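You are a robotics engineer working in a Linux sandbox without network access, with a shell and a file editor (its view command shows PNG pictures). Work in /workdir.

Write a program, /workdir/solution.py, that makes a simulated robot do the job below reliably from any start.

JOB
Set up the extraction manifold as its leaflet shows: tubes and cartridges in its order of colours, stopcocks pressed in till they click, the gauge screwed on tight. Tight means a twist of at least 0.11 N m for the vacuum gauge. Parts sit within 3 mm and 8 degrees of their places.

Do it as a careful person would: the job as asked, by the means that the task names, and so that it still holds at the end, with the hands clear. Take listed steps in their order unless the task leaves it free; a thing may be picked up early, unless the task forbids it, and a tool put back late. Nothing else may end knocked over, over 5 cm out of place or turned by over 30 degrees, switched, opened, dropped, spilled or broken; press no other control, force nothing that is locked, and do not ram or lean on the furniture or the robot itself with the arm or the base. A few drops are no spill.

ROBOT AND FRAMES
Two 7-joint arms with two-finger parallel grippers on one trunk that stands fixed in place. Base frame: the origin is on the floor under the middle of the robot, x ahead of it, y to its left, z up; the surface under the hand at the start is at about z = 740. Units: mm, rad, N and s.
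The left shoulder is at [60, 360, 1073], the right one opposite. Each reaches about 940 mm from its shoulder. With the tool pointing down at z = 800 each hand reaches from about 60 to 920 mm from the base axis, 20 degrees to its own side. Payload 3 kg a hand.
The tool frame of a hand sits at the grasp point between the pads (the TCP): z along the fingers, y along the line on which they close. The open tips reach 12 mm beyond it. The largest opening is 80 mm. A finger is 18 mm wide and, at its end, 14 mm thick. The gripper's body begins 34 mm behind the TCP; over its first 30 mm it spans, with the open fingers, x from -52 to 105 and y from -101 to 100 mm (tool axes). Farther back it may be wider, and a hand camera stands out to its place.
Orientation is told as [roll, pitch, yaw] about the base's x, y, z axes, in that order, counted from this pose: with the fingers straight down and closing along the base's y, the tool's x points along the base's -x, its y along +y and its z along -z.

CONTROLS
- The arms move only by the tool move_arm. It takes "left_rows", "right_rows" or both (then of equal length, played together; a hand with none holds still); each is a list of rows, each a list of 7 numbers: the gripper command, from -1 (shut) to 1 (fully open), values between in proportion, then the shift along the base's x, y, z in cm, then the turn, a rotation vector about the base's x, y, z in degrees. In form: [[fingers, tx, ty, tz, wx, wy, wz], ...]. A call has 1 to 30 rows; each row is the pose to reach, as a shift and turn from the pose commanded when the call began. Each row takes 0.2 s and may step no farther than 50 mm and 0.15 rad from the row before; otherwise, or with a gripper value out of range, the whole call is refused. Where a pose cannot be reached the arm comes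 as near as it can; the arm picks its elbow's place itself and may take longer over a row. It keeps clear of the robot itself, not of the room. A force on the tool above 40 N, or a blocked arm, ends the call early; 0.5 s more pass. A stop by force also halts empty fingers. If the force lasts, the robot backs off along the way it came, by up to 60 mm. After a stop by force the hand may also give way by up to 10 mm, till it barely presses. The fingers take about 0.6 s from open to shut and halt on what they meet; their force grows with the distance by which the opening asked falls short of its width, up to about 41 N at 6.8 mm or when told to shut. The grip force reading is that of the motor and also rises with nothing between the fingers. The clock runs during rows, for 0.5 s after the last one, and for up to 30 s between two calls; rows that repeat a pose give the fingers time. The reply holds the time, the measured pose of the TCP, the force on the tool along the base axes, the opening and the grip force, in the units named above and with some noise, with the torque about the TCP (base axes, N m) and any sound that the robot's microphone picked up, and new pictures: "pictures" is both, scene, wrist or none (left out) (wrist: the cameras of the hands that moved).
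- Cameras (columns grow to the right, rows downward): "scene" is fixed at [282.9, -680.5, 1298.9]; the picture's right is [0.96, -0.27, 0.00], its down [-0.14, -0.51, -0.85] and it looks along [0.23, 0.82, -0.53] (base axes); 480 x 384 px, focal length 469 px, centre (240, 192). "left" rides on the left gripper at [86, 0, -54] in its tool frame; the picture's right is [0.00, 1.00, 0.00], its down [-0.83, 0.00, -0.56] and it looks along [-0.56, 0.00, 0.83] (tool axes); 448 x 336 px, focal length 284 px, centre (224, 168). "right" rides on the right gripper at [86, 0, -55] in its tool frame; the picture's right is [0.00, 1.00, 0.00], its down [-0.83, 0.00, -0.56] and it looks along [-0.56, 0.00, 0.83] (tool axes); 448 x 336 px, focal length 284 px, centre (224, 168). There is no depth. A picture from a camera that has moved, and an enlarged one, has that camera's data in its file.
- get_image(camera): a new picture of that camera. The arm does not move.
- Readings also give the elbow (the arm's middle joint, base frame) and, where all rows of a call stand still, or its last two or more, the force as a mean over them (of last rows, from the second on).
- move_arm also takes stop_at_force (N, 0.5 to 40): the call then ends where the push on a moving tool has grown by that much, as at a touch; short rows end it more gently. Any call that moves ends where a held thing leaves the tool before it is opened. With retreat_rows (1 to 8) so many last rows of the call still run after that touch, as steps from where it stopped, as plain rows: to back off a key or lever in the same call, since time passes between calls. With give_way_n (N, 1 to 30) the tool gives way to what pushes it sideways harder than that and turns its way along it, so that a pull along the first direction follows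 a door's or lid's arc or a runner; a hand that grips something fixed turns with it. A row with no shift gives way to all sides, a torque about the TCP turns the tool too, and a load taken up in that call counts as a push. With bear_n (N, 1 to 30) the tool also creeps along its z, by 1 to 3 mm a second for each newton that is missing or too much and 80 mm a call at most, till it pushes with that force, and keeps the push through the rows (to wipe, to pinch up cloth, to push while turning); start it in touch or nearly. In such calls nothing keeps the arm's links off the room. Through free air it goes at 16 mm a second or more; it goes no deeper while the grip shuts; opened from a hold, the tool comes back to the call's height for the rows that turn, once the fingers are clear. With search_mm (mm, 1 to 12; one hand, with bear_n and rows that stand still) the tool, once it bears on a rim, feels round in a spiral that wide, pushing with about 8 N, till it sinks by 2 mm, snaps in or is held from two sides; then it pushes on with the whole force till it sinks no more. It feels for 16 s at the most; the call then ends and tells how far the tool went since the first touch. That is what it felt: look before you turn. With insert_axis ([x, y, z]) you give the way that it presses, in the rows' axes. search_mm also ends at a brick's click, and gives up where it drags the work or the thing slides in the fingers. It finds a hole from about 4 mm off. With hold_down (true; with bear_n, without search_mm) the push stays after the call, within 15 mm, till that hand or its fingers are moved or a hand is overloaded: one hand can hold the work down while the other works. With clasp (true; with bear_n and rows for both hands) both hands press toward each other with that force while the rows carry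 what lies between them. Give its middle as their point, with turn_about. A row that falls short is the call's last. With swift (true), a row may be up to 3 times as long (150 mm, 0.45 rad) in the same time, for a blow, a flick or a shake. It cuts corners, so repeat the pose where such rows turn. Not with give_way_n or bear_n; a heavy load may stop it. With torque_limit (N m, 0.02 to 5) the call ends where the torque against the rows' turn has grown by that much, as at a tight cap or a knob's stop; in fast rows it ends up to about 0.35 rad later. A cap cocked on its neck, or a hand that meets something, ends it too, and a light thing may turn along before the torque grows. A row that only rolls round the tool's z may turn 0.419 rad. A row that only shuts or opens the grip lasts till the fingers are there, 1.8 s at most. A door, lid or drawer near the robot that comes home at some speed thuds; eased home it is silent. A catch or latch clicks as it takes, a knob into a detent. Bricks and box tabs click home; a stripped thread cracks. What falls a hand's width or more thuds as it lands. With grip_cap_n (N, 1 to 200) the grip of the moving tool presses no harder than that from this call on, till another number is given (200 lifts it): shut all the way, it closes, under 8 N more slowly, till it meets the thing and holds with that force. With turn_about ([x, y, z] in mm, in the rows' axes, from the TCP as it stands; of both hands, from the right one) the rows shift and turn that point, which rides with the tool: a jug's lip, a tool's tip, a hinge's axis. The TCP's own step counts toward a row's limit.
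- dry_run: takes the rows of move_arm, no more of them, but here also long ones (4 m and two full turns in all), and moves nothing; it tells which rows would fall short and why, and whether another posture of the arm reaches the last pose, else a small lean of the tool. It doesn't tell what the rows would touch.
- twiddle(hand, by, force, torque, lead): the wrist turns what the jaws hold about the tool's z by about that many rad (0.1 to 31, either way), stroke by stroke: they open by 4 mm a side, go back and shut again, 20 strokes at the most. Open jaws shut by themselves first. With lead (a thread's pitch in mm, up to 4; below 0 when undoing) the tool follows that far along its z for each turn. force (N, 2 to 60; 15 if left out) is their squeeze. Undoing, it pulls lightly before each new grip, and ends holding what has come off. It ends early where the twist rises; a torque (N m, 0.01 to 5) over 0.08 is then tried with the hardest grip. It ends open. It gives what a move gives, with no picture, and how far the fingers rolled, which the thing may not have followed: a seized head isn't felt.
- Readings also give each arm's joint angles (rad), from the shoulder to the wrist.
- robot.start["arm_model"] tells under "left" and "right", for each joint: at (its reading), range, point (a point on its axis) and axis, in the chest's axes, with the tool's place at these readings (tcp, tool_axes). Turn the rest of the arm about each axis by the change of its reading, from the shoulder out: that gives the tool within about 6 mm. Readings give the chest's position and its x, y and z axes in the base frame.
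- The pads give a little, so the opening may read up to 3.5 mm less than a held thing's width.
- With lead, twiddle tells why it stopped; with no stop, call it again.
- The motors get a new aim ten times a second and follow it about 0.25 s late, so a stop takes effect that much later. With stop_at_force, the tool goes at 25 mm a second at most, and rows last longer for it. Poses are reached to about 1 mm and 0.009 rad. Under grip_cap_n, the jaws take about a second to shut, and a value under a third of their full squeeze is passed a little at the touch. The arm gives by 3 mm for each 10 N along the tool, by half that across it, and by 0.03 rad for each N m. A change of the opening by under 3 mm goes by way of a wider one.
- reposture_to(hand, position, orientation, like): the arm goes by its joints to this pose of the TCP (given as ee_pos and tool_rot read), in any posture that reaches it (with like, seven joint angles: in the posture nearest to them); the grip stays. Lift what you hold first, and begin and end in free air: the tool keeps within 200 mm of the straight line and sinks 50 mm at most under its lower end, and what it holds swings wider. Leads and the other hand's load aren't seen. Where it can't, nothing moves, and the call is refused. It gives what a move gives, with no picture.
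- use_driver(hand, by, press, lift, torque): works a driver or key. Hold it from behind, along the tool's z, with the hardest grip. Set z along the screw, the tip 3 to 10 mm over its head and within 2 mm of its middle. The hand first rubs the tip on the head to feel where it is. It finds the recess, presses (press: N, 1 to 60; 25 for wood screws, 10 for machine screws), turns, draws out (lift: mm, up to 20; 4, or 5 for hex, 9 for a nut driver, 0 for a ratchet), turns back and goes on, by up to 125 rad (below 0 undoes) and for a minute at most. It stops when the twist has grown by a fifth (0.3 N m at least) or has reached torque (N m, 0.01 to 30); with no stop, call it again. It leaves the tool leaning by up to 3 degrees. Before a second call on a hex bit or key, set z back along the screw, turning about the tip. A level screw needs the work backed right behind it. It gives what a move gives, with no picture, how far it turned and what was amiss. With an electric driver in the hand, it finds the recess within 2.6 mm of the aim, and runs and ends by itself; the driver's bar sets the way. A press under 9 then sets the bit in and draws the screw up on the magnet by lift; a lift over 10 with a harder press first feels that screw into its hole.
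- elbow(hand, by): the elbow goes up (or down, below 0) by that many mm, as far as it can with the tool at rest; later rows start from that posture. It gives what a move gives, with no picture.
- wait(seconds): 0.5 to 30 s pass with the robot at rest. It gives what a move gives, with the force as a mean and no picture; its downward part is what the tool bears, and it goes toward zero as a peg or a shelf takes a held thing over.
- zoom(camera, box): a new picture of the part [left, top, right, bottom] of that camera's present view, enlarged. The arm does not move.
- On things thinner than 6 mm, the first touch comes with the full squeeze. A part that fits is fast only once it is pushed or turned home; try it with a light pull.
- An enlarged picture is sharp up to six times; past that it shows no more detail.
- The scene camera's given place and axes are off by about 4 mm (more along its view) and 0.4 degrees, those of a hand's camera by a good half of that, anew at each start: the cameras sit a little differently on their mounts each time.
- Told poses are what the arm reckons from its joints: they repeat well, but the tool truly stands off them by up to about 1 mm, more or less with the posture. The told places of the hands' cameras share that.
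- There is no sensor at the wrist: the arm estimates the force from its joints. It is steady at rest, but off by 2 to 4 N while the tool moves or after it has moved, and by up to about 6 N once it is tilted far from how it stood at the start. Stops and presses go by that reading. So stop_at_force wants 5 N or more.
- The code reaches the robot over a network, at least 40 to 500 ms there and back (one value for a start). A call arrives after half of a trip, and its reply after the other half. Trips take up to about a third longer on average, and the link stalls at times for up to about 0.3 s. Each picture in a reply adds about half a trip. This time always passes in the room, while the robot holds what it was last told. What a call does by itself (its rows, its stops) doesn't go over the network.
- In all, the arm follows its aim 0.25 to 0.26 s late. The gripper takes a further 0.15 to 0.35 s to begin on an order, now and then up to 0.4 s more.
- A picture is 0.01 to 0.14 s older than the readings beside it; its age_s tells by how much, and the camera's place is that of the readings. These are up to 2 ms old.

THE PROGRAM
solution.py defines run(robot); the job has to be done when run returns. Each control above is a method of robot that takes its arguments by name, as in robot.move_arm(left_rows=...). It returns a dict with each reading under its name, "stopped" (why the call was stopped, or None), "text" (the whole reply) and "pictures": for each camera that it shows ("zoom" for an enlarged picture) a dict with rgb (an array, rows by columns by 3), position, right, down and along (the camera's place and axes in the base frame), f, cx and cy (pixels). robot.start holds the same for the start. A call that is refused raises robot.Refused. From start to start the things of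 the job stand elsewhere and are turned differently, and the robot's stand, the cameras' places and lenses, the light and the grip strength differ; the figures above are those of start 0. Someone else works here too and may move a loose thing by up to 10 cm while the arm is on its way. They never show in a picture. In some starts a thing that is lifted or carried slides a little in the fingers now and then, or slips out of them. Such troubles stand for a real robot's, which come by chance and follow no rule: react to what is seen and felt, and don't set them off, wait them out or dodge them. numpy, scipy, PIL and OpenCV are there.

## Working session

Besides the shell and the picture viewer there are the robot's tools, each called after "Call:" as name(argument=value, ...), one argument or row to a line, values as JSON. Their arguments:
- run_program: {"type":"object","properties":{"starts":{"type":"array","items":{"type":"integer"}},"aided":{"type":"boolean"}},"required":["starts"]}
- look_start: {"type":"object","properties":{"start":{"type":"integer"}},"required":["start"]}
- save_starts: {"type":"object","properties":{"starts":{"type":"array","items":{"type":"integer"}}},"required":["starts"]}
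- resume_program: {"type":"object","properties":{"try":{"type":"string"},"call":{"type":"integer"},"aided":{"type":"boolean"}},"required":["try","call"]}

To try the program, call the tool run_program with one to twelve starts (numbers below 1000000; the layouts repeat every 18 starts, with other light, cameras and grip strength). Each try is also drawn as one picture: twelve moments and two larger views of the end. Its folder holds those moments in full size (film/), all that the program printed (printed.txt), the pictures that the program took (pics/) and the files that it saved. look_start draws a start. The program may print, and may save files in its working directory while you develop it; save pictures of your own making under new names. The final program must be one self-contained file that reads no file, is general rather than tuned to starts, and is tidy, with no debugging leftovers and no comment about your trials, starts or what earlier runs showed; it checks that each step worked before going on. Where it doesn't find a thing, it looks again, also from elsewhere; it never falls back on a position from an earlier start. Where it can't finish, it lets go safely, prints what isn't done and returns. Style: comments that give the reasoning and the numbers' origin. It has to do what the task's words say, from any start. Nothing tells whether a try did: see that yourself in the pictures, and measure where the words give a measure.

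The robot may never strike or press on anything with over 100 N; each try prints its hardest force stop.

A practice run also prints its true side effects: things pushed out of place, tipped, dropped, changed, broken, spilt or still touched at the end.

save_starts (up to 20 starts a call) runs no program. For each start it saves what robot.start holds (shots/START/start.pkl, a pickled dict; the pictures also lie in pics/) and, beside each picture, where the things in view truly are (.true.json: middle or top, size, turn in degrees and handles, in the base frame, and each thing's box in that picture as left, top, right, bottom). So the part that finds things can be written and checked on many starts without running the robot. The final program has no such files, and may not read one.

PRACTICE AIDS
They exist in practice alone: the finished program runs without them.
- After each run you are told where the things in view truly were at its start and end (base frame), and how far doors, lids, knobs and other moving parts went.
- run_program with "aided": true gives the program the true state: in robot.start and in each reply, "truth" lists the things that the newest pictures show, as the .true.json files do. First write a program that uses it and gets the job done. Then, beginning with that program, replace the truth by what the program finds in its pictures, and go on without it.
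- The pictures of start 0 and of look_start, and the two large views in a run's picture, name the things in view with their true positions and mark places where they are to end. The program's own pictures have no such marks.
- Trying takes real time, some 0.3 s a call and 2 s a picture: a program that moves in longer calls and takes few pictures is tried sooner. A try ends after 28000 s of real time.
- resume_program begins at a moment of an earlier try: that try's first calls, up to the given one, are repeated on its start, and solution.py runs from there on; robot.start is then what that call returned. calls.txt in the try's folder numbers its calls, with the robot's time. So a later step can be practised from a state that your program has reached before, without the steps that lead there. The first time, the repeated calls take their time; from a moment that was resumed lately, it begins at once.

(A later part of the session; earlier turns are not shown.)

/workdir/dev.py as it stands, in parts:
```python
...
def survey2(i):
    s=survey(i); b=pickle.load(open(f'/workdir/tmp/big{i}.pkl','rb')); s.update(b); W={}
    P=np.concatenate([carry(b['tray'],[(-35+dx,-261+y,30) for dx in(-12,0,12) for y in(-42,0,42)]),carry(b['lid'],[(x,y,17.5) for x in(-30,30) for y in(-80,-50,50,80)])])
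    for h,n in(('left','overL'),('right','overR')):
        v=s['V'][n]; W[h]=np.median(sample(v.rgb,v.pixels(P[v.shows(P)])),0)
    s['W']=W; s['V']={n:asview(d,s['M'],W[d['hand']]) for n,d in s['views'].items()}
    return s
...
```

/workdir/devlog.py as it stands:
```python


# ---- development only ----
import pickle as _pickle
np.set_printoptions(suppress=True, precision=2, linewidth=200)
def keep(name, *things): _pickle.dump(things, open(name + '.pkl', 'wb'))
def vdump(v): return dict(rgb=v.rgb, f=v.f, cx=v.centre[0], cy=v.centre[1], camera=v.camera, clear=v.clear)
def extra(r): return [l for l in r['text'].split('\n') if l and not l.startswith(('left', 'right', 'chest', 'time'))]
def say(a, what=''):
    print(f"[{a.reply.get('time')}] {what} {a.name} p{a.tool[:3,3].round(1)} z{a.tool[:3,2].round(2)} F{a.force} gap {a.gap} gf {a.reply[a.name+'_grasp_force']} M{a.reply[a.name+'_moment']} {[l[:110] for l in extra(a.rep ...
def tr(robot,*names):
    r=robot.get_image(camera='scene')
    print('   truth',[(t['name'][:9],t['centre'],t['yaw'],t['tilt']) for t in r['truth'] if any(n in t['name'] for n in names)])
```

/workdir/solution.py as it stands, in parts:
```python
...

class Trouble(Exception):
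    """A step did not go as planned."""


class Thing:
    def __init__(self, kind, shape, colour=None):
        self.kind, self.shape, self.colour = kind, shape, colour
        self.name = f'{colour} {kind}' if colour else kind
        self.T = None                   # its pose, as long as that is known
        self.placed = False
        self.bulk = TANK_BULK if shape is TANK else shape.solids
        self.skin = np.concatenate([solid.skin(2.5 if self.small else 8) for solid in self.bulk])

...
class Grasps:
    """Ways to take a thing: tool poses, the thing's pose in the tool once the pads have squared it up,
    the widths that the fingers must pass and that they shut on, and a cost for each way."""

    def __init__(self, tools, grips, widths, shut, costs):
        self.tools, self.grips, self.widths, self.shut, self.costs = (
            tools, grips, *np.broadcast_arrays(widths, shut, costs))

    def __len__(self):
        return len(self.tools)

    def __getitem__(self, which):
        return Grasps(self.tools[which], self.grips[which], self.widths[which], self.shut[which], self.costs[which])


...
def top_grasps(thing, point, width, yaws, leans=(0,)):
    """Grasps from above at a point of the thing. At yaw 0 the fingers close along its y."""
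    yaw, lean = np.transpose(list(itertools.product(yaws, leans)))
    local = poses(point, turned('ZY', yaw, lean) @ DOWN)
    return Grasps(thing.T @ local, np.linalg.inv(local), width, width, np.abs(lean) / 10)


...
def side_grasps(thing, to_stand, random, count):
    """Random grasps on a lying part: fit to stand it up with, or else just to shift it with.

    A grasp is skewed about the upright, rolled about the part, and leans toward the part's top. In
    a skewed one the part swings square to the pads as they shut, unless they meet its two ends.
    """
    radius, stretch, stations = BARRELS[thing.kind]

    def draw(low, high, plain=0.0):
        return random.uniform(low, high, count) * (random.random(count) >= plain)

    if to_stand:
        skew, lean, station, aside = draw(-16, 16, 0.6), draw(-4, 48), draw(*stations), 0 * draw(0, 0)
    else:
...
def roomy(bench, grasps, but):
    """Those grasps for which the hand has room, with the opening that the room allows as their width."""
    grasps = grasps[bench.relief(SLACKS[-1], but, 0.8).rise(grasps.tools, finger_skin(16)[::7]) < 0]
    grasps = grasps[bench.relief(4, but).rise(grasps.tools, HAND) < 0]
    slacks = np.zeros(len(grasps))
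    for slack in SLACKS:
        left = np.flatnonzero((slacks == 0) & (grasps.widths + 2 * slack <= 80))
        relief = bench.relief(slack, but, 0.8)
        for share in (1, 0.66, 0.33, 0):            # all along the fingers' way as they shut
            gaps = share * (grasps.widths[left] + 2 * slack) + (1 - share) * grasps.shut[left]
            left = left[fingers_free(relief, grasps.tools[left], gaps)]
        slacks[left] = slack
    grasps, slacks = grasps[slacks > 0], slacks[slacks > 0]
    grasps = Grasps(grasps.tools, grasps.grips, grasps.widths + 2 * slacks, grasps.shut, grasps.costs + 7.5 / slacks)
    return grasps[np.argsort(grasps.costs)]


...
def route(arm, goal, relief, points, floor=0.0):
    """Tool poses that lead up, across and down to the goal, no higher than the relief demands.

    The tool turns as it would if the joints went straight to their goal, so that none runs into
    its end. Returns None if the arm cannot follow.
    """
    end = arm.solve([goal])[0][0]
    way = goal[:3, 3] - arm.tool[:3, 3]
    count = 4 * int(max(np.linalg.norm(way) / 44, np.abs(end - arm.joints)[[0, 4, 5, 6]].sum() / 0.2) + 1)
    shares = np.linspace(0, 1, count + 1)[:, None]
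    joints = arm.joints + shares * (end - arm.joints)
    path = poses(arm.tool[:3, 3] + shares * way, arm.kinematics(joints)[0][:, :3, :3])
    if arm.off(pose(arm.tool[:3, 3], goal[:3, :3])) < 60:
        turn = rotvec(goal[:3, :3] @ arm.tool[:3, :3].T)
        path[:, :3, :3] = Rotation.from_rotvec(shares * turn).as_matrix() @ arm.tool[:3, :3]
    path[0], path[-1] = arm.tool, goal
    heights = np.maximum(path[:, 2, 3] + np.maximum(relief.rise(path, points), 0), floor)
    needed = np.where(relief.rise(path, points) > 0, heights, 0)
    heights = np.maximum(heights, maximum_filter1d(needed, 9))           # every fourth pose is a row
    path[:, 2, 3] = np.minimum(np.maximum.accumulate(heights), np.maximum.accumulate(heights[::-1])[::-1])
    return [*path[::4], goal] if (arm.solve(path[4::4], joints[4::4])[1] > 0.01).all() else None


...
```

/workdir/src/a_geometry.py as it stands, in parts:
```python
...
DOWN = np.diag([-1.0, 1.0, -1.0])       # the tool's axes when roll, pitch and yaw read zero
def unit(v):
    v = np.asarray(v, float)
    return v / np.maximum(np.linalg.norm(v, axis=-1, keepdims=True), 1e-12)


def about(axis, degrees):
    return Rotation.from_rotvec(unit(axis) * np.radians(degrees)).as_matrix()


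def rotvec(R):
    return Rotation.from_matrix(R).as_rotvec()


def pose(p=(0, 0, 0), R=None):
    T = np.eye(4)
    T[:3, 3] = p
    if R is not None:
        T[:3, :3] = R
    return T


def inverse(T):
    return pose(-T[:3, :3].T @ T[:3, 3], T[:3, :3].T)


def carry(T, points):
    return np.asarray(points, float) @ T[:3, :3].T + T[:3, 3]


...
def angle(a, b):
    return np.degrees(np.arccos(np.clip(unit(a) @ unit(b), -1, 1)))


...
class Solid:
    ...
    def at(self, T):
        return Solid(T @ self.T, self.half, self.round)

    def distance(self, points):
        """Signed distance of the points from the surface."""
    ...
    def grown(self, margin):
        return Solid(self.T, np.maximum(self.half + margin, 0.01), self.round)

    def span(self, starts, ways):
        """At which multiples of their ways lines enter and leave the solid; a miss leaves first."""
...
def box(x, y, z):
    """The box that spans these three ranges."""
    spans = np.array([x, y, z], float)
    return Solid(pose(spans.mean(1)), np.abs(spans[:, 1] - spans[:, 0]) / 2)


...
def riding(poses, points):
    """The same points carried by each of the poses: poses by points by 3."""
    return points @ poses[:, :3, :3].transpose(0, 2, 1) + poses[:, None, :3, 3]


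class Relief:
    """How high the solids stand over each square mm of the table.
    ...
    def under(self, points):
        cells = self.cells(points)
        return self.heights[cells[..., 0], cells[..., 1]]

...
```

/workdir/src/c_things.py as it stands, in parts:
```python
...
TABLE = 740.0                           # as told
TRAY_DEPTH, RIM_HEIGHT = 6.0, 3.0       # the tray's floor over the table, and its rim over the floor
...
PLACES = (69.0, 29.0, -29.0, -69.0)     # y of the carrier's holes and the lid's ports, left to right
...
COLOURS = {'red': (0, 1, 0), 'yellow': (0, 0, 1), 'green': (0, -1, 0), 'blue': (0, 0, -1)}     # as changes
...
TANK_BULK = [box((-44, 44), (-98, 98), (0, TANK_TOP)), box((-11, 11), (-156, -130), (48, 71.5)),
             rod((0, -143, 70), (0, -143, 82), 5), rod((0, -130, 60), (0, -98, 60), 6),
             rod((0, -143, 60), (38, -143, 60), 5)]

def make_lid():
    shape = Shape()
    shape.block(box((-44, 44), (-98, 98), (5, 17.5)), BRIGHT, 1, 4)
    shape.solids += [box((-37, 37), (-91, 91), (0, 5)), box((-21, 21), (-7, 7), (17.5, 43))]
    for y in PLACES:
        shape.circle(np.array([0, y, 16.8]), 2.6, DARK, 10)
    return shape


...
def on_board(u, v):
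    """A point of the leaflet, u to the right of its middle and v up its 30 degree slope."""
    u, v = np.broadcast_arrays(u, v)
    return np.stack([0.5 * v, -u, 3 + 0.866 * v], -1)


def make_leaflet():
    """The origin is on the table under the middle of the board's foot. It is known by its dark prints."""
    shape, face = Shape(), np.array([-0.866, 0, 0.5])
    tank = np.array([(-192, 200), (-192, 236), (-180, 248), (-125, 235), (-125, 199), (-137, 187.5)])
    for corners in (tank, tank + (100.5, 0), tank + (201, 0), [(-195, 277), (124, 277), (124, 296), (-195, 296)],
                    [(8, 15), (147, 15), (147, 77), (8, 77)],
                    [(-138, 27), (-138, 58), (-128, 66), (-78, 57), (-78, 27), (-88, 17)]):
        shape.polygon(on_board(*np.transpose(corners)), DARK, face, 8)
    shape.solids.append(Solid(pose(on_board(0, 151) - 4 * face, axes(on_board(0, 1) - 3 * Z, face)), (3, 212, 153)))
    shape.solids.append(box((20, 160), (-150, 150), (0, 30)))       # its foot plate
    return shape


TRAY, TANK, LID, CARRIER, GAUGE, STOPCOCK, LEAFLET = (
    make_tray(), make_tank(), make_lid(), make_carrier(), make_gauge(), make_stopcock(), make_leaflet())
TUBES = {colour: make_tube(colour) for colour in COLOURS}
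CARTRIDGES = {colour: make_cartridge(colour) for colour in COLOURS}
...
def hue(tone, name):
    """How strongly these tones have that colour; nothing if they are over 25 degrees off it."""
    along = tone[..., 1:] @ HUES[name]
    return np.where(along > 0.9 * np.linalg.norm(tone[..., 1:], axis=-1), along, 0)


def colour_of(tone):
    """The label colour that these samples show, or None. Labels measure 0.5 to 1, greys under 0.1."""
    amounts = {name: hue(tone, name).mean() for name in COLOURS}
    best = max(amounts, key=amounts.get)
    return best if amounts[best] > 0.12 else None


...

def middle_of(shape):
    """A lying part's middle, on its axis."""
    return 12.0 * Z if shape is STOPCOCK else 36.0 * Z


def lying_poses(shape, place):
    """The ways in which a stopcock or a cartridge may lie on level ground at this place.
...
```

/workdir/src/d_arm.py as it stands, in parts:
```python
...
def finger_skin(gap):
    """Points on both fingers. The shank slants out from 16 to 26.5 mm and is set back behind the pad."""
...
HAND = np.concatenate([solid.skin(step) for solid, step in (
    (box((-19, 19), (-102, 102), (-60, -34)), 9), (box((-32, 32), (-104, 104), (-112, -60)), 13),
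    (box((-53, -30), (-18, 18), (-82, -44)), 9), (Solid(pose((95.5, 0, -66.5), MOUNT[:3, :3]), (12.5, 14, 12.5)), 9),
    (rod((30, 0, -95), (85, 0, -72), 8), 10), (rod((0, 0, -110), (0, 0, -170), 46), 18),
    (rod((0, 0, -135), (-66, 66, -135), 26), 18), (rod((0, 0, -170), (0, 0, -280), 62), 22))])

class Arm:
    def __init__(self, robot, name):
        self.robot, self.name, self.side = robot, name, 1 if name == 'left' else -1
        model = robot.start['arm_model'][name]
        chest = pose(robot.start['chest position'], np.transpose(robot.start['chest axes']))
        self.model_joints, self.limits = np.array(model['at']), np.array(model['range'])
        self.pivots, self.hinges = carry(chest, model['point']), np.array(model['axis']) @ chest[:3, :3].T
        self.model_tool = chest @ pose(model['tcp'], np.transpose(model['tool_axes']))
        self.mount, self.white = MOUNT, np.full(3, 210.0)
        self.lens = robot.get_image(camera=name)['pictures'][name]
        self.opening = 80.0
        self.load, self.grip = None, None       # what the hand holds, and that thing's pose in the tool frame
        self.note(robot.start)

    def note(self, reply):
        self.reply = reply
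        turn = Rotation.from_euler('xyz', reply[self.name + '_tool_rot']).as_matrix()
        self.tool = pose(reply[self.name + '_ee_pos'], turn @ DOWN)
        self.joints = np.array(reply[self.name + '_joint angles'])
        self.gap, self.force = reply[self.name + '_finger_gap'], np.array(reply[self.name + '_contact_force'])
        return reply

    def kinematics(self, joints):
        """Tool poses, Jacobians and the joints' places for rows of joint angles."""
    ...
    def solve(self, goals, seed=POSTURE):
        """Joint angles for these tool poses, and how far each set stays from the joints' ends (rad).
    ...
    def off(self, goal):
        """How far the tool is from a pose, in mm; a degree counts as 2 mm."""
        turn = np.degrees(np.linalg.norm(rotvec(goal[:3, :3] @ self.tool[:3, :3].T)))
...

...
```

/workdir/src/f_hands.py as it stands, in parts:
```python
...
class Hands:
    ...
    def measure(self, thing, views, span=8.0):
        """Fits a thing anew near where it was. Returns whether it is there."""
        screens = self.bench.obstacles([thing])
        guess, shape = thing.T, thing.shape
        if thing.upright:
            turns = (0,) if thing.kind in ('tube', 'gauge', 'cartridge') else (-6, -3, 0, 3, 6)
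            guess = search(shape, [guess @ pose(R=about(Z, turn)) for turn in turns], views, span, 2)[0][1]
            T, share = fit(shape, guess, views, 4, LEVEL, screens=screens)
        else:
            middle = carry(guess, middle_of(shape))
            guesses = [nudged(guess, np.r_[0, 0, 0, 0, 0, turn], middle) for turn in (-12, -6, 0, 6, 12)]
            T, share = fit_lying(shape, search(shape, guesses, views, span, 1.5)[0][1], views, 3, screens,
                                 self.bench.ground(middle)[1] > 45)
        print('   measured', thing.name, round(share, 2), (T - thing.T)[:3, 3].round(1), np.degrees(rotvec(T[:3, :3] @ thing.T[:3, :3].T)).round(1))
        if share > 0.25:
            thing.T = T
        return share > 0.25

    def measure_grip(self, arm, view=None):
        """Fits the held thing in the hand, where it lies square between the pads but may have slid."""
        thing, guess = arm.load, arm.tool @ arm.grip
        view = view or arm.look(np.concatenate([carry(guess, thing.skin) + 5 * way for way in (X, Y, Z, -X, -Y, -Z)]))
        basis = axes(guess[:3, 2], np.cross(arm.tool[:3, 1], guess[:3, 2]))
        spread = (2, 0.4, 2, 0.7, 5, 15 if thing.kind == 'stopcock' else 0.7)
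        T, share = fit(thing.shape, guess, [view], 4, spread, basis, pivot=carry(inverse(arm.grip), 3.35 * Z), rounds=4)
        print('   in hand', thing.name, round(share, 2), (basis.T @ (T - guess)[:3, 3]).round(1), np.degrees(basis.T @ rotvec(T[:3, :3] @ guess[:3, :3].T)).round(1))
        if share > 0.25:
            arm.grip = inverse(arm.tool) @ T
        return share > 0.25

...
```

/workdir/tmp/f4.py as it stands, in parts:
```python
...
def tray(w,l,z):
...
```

View /workdir/tmp/a.png

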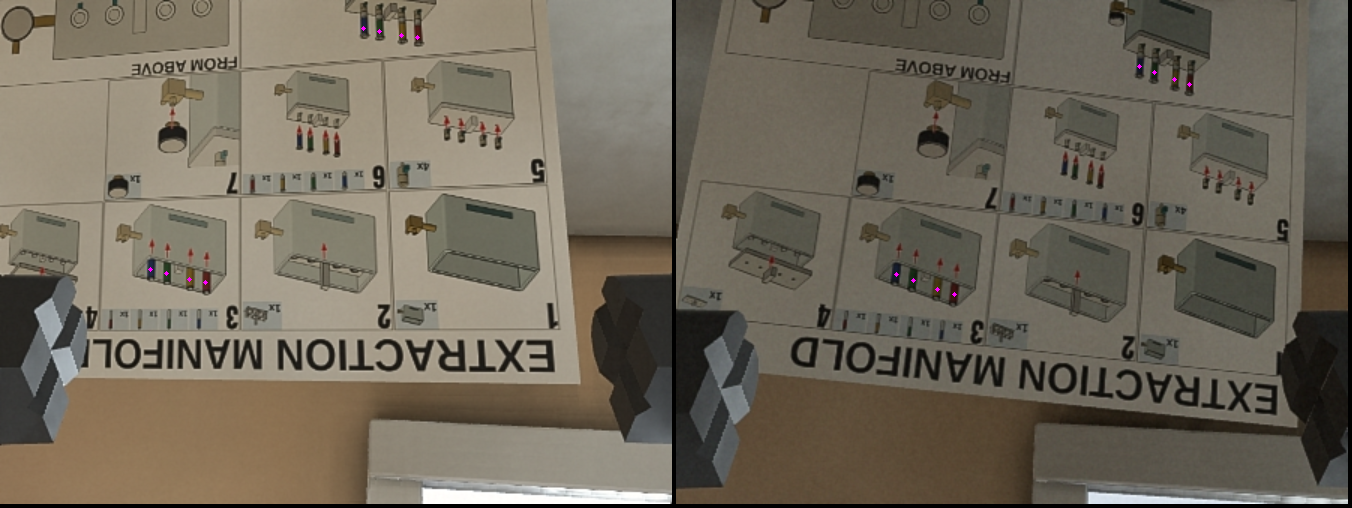

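```bash
cd /workdir && rm -rf src_old && cp -r src src_old
python - <<'EOF'
import re
p='/workdir/src/c_things.py'; s=open(p).read()
a=s.index('def middle_of(shape):')
s=s[:a]+'''def lying_poses(thing, place):
    """The ways in which a slender part may lie on level ground at this place.

    A stopcock rolls till its handle touches, 16 degrees under the level, on either side; a
    cartridge's flange lifts its top by 2.3 degrees.
    """
    rolls, slope, height = {'stopcock': ((74, -74), 0, 7), 'cartridge': ((0,), 2.3, 9.2), 'tube': ((0,), 0, 8)}[thing.kind]
    for yaw, roll in itertools.product(range(0, 360, 10), rolls):
        R = about(Z, yaw) @ about(Y, 90 - slope) @ about(Z, roll)
        yield pose(place + height * Z - R @ thing.core, R)
'''
s=s.replace('''def colour_of(tone):
    """The label colour that these samples show, or None. Labels measure 0.5 to 1, greys under 0.1."""
    amounts = {name: hue(tone, name).mean() for name in COLOURS}
    best = max(amounts, key=amounts.get)
    return best if amounts[best] > 0.12 else None
''','''def colour_order(patches):
    """The colours that four patches of tones show, or None unless each of the four is there once.

    Labels measure 0.3 to 0.9 and greys under 0.1.
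    """
    amounts = np.array([[hue(patch, name).mean() for name in COLOURS] for patch in patches])
    names = [list(COLOURS)[k] for k in amounts.argmax(1)]
    return names if len(set(names)) == 4 and amounts.max(1).min() > 0.1 else None
''')
s=s.replace('''def make_leaflet():''','''# Where the leaflet's third picture draws the tubes, from the left to the valve, and a bare patch of its paper.
DRAWN_TUBES = [on_board(u + np.tile((-1, 0, 1), 3), v + np.repeat((-3, 0, 3), 3))
               for u, v in ((23.5, 240), (35, 238), (52, 234), (63.5, 231))]
BARE_PAPER = on_board(np.linspace(10, 80, 8), 184)


def make_leaflet():''')
open(p,'w').write(s)

p='/workdir/src/d_arm.py'; s=open(p).read()
s=s.replace('''class Arm:
    def __init__''','''class Trouble(Exception):
    """A step did not go as planned."""


class Arm:
    def __init__''')
s=s.replace('''        self.load, self.grip = None, None       # what the hand holds, and that thing's pose in the tool frame
''','''        self.load, self.grip = None, None       # what the hand holds, and that thing's pose in the tool frame
        self.source = None                      # the tool's pose when it took that thing
''')
s=s.replace('''        self.reply = reply
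        turn =''','''        """Takes in the robot's reply."""
        self.reply = reply
        turn =''')
s=s.replace('''        self.gap, self.force = reply[self.name + '_finger_gap'], np.array(reply[self.name + '_contact_force'])
        return reply
''','''        self.gap = reply[self.name + '_finger_gap']
        if self.load:
            self.load.T = self.tool @ self.grip
            if self.gap < 3:            # the thinnest hold, on the tank's wall, reads 6
                thing, self.load = self.load, None
                thing.lose()
                raise Trouble(f'the {thing.name} slipped out of the fingers')
''')
open(p,'w').write(s)
EOF
cat > src/e_bench.py <<'EOF'


# --------------------------------------------------------------------------------------------------
# What stands on the bench, and how a hand gets to it
# --------------------------------------------------------------------------------------------------

# For the parts that may lie on their side: the barrel's radius, the stretch of it that the pads may
# hold, and where along it they should be for the part to be stood up.
BARRELS = {'stopcock': (7.0, (0, 25), (18, 23)), 'cartridge': (7.8, (0, 65), (44, 54)), 'tube': (8.0, (0, 100), (78, 92))}


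class Thing:
    def __init__(self, kind, shape, colour=None):
        self.kind, self.shape, self.colour = kind, shape, colour
        self.name = f'{colour} {kind}' if colour else kind
        self.T = None                   # its pose, as long as that is known
        self.last = None                # where it was when it was lost
        self.placed = False
        self.slender = kind in BARRELS
        self.bulk = TANK_BULK if shape is TANK else shape.solids
        self.skin = np.concatenate([solid.skin(2.5 if self.slender else 8) for solid in self.bulk])
        # The point on its axis about which it is looked for and turned; for a tube, near its label.
        self.core = Z * {'stopcock': 12, 'cartridge': 36, 'tube': 66}.get(kind, 0)

    @property
    def upright(self):
        return angle(self.T[:3, 2], Z) < 25

    @property
    def middle(self):
        return carry(self.T, self.core)

    def points(self, margin=0.0):
        """Points that enclose it with a margin."""
        return np.concatenate([carry(self.T, self.skin) + margin * way for way in (X, Y, Z, -X, -Y, -Z)])

    def solids(self):
        return [] if self.T is None else [solid.at(self.T) for solid in self.bulk]

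    def lose(self):
        if self.T is not None:
            self.T, self.last, self.placed = None, self.middle, False


class Room:
    """The obstacles and the floors under them as they stand at one moment."""

    def __init__(self, solids, floors):
        self.solids, self.floors, self.reliefs = solids, floors, {}

    def relief(self, margin, over_floor=None):
        over_floor = margin if over_floor is None else over_floor
        if (margin, over_floor) not in self.reliefs:
            solids = [solid.grown(margin) for solid in self.solids] + [solid.grown(over_floor) for solid in self.floors]
            self.reliefs[margin, over_floor] = Relief(solids, TABLE + over_floor)
        return self.reliefs[margin, over_floor]


class Bench:
    def __init__(self):
        self.tray, self.leaflet = Thing('tray', TRAY), Thing('leaflet', LEAFLET)
        self.tank, self.carrier = Thing('tank', TANK), Thing('carrier', CARRIER)
        self.lid, self.gauge = Thing('lid', LID), Thing('gauge', GAUGE)
        self.tubes = [Thing('tube', TUBES[colour], colour) for colour in COLOURS]
        self.stopcocks = [Thing('stopcock', STOPCOCK) for _ in PLACES]
        self.cartridges = [Thing('cartridge', CARTRIDGES[colour], colour) for colour in COLOURS]
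        self.parts = [self.carrier, *self.tubes, self.lid, *self.stopcocks, *self.cartridges, self.gauge]
        self.order = None               # the leaflet's colours, from left to right
        self.home = None                # the pose in which the tank belongs

    def room(self, but=(), finished=False):
        """The room without some things; if `finished`, with the whole manifold standing at its home."""
        things = [thing for thing in (self.leaflet, self.tank, *self.parts) if thing not in but]
        solids = self.tray.solids()[5:] + [solid for thing in things for solid in thing.solids()]
        return Room(solids + [solid.at(self.home) for solid in MANIFOLD_BULK if finished], self.tray.solids()[:5])

    def lying(self):
        return [part for part in self.parts if part.slender and part.T is not None and not part.upright]

    def ground(self, points):
        """The height of the table or the tray under points, and how far the tray's rim is from them."""
        floor = self.tray.solids()[0]
        beyond = (np.abs(carry(inverse(floor.T), points)) - floor.half)[..., :2].max(-1)
        return TABLE + TRAY_DEPTH * (beyond < 0), np.abs(beyond + 2.5)


class Grasps:
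    """Ways to take a thing: tool poses, the thing's pose in the tool once the pads have squared it up,
    the widths that the fingers must pass and that they shut on, and a cost for each way."""

    def __init__(self, tools, grips, widths, shut, costs):
        self.tools, self.grips, self.widths, self.shut, self.costs = (
            tools, grips, *np.broadcast_arrays(widths, shut, costs))

    def __len__(self):
        return len(self.tools)

    def __getitem__(self, which):
        return Grasps(self.tools[which], self.grips[which], self.widths[which], self.shut[which], self.costs[which])


def poses(places, turns):
    T = np.tile(np.eye(4), (len(turns), 1, 1))
    T[:, :3, 3], T[:, :3, :3] = places, turns
    return T


def turned(order, *degrees):
    return Rotation.from_euler(order, np.column_stack(degrees), degrees=True).as_matrix()


def spun(T, step):
    """The pose, turned about its own z in these steps."""
    return T @ poses(0, turned('Z', np.arange(0, 360, step)))


def top_grasps(thing, point, width, yaws, leans=(0,)):
    """Grasps from above at a point of the thing. At yaw 0 the fingers close along its y."""
    yaw, lean = np.transpose(list(itertools.product(yaws, leans)))
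    local = poses(point, turned('ZY', yaw, lean) @ DOWN)
    return Grasps(thing.T @ local, np.linalg.inv(local), width, width, np.abs(lean) / 10)


PAD = box((-9.5, 9.5), (-99, 99), (-6, 12.7))           # all that lies between the pads, with 0.5 mm to spare
FINGER = box((-9.5, 9.5), (-99, 99), (-34, 12.7))


def side_grasps(thing, to_stand, seed):
    """Random grasps on a lying part: fit to stand it up with, or else just to shift it with.

    A grasp is skewed about the upright, rolled about the part, and leans toward the part's top. In
    a skewed one the part swings square to the pads as they shut, unless they meet its two ends.
    """
    radius, stretch, stations = BARRELS[thing.kind]
    random, count = np.random.default_rng(seed), 1500 if to_stand else 6000

    def draw(low, high, plain=0.0):
        return random.uniform(low, high, count) * (random.random(count) >= plain)

    if to_stand:
        skew, lean, station, aside = draw(-16, 16, 0.6), draw(-4, 48), draw(*stations), np.zeros(count)
    else:
        skew, lean, station, aside = draw(-90, 90, 0.1), draw(-48, 48, 0.2), draw(*stretch), draw(-8, 8, 0.5)
    roll, depth, flip = draw(-18, 18, 0.5), 5.5 - draw(0, 3, 0.6), 180 * random.integers(2, size=count)
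    axis = thing.T[:3, 2]
    across = unit(np.cross(Z, axis))
    lying = np.column_stack([axis, across, np.cross(axis, across)])
    # The pad is 18 by 17.7 mm with its middle 3.35 mm past the TCP. Its lowest corner goes `depth` under the axis.
    height = 9 * np.abs(np.sin(np.radians(lean))) + 8.85 * np.cos(np.radians(lean)) - depth

    def tools(skews, asides):
        rolled = lying @ turned('ZX', skews, roll)
        turns = rolled @ turned('YZ', lean, flip) @ DOWN
        middle = station[:, None] * axis + asides[:, None] * rolled[..., 1] + height[:, None] * rolled[..., 2]
        return poses(thing.T[:3, 3] + middle - 3.35 * turns[..., 2], turns)

    taken, grips = tools(skew, aside), np.linalg.inv(tools(0 * skew, 0 * aside)) @ thing.T
    skin = riding(np.linalg.inv(taken) @ thing.T, thing.skin)
    enter, leave = FINGER.span(skin, -taken[:, None, 2, :3] * (1, 0, 1))
    widths = 2 * np.where((enter < leave) & (leave > 0), np.abs(skin[..., 1]), 0).max(1)
    ticks = np.arange(stretch[0] + 0.5, stretch[1])[:, None] * Z
    held = (PAD.distance(riding(grips, ticks)) < -0.5).sum(1)           # mm of the barrel between the pads
    costs = np.abs(roll) / 10 + (5.5 - depth) / 2 + np.abs(aside) / 6 + np.maximum(13 - held, 0) / 3
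    if to_stand:
        squared = riding(grips, thing.skin)
        plain = ~((PAD.distance(squared) < 0) & (np.abs(squared[..., 1]) > radius + 0.3)).any(1)
        # The more it leans, the less the hand must tilt later; with the camera over the tip, that shows well.
        costs += np.abs(skew) / 6 + np.abs(lean - 40) / 20 + 1.5 * (grips[:, 0, 2] > 0)
        return Grasps(taken, grips, widths, 2 * radius, costs)[plain & (held >= 7)]
    costs += np.abs(skew) / 25 + np.abs(lean) / 40 + np.abs(station - np.mean(stretch)) / 15
    return Grasps(taken, grips, widths, 2 * radius, costs)[held >= 7]


def fingers_free(relief, tools, gaps):
    free, gaps = np.zeros(len(tools), bool), np.ceil(gaps)
    for gap in np.unique(gaps):
        free[gaps == gap] = relief.rise(tools[gaps == gap], finger_skin(gap)) < 0
    return free


SLACKS = (5.0, 3.0, 1.5)        # mm to spare on either side of a finger; the arm misses a pose by 1 mm


def roomy(room, grasps):
    """Those grasps for which the hand has room, with the opening that the room allows as their width."""
    grasps = grasps[room.relief(SLACKS[-1], 0.8).rise(grasps.tools, finger_skin(16)[::7]) < 0]
    grasps = grasps[room.relief(4).rise(grasps.tools, HAND) < 0]
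    slacks = np.zeros(len(grasps))
    for slack in SLACKS:
        left = np.flatnonzero((slacks == 0) & (grasps.widths + 2 * slack <= 80))
        for share in (1, 0.66, 0.33, 0):            # all along the fingers' way as they shut
            gaps = share * (grasps.widths[left] + 2 * slack) + (1 - share) * grasps.shut[left]
            left = left[fingers_free(room.relief(slack, 0.8), grasps.tools[left], gaps)]
        slacks[left] = slack
    grasps, slacks = grasps[slacks > 0], slacks[slacks > 0]
    grasps = Grasps(grasps.tools, grasps.grips, grasps.widths + 2 * slacks, grasps.shut, grasps.costs + 7.5 / slacks)
    return grasps[np.argsort(grasps.costs)]


def strain(arm, tools, room):
    """A cost for each tool pose: none where the joints are far from their ends and the hand is on its
    own side, infinite where the arm cannot take it, or not 40 mm above it, or not with its forearm clear."""
    if not len(tools):
        return np.zeros(0)
    joints, margin = arm.solve(tools)
    margin = np.minimum(margin, arm.solve(pose(40 * Z) @ tools, joints)[1])
    forearm = arm.forearm(joints)
    free = (room.relief(0).under(forearm) < forearm[..., 2] - 15).all(1)
    crossing = np.maximum(-arm.side * tools[:, 1, 3], 0) / 300
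    return np.where(free & (margin > 0.06), 10 * np.maximum(0.4 - margin, 0) + crossing, np.inf)


def route(arm, goal, relief, points):
    """Tool poses that lead up, across and down to the goal, no higher than the relief demands.

    The tool turns as it would if the joints went straight to their goal, so that none runs into
    its end. Returns None if the arm cannot follow.
    """
    end = arm.solve([goal])[0][0]
    way = goal[:3, 3] - arm.tool[:3, 3]
    count = 4 * int(max(np.linalg.norm(way) / 44, np.abs(end - arm.joints)[[0, 4, 5, 6]].sum() / 0.2) + 1)
    shares = np.linspace(0, 1, count + 1)[:, None]
    joints = arm.joints + shares * (end - arm.joints)
    path = poses(arm.tool[:3, 3] + shares * way, arm.kinematics(joints)[0][:, :3, :3])
    if arm.off(pose(arm.tool[:3, 3], goal[:3, :3])) < 60:
        turn = rotvec(goal[:3, :3] @ arm.tool[:3, :3].T)
        path[:, :3, :3] = Rotation.from_rotvec(shares * turn).as_matrix() @ arm.tool[:3, :3]
    path[0], path[-1] = arm.tool, goal
    rise = relief.rise(path, points)
    needed = maximum_filter1d(np.where(rise > 0, path[:, 2, 3] + rise, 0), 9)        # every fourth pose is a row
    heights = np.maximum(path[:, 2, 3], needed)
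    path[:, 2, 3] = np.minimum(np.maximum.accumulate(heights), np.maximum.accumulate(heights[::-1])[::-1])
    return [*path[::4], goal] if (arm.solve(path[4::4], joints[4::4])[1] > 0.01).all() else None
EOF
python - <<'EOF'
p='/workdir/src/c_things.py'; s=open(p).read()
s=s.replace('''def make_lid():''','''# The finished manifold adds the lid, and over it the row of stopcocks and cartridges.
MANIFOLD_BULK = [*TANK_BULK, box((-44, 44), (-98, 98), (0, 146)), box((-17, 11), (-80, 80), (0, 238))]


def make_lid():''')
open(p,'w').write(s)
EOF
python - <<'EOF'
import sys; sys.path.insert(0,'/workdir')
import os; os.chdir('/workdir'); os.rename('src/f_hands.py','src_old/f_hands_draft.py')
from dev import *
for i in range(18):
    s=survey2(i); V=s['V']; L=s['leaflet']; o=[]
    for n in ('leaf','leafz'):
        v=V[n]; paper=np.median(v.at(carry(L,BARE_PAPER)),0); 
        P=[v.at(carry(L,p))-paper for p in DRAWN_TUBES]
        o.append((paper.round(2),colour_order(P),np.array([max(hue(p,c).mean() for c in COLOURS) for p in P]).round(2)))
    print(i,*o[1],o[0][1])
EOF
```

```text
0 [0.73 0.06 0.11] ['red', 'yellow', 'green', 'blue'] [0.59 0.46 0.31 0.47] ['red', 'yellow', 'green', 'blue']
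1 [0.73 0.06 0.13] ['red', 'yellow', 'green', 'blue'] [0.6  0.5  0.34 0.47] ['red', 'yellow', 'green', 'blue']
2 [0.65 0.09 0.13] ['red', 'yellow', 'green', 'blue'] [0.62 0.51 0.36 0.5 ] ['red', 'yellow', 'green', 'blue']
3 [0.7  0.08 0.12] ['red', 'yellow', 'green', 'blue'] [0.59 0.49 0.33 0.46] ['red', 'yellow', 'green', 'blue']
4 [0.72 0.05 0.08] ['red', 'yellow', 'green', 'blue'] [0.64 0.52 0.35 0.47] ['red', 'yellow', 'green', 'blue']
5 [0.78 0.05 0.09] ['red', 'yellow', 'green', 'blue'] [0.55 0.47 0.3  0.42] ['red', 'yellow', 'green', 'blue']
6 [0.59 0.06 0.11] ['red', 'yellow', 'green', 'blue'] [0.59 0.47 0.36 0.49] ['red', 'yellow', 'green', 'blue']
7 [0.52 0.05 0.1 ] ['red', 'yellow', 'green', 'blue'] [0.56 0.44 0.33 0.45] ['red', 'yellow', 'green', 'blue']
8 [0.7  0.06 0.12] ['red', 'yellow', 'green', 'blue'] [0.64 0.51 0.34 0.49] ['red', 'yellow', 'green', 'blue']
9 [0.48 0.07 0.09] ['red', 'yellow', 'green', 'blue'] [0.52 0.42 0.3  0.42] ['red', 'yellow', 'green', 'blue']
10 [0.74 0.07 0.15] ['red', 'yellow', 'green', 'blue'] [0.49 0.4  0.25 0.32] None
11 [0.55 0.08 0.12] ['red', 'yellow', 'green', 'blue'] [0.52 0.44 0.31 0.42] ['red', 'yellow', 'green', 'blue']
12 [0.69 0.06 0.08] ['red', 'yellow', 'green', 'blue'] [0.57 0.46 0.33 0.45] ['red', 'yellow', 'green', 'blue']
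13 [0.63 0.07 0.11] ['red', 'yellow', 'green', 'blue'] [0.5  0.41 0.29 0.4 ] ['red', 'yellow', 'green', 'blue']
14 [0.51 0.09 0.13] ['red', 'yellow', 'green', 'blue'] [0.58 0.47 0.37 0.51] ['red', 'yellow', 'green', 'blue']
15 [0.77 0.08 0.11] ['red', 'yellow', 'green', 'blue'] [0.56 0.47 0.31 0.41] ['red', 'yellow', 'green', 'blue']
16 [0.53 0.06 0.1 ] ['red', 'yellow', 'green', 'blue'] [0.47 0.42 0.3  0.43] ['red', 'yellow', 'green', 'blue']
17 [0.71 0.06 0.11] ['red', 'yellow', 'green', 'blue'] [0.57 0.46 0.3  0.4 ] ['red', 'yellow', 'green', 'blue']
```

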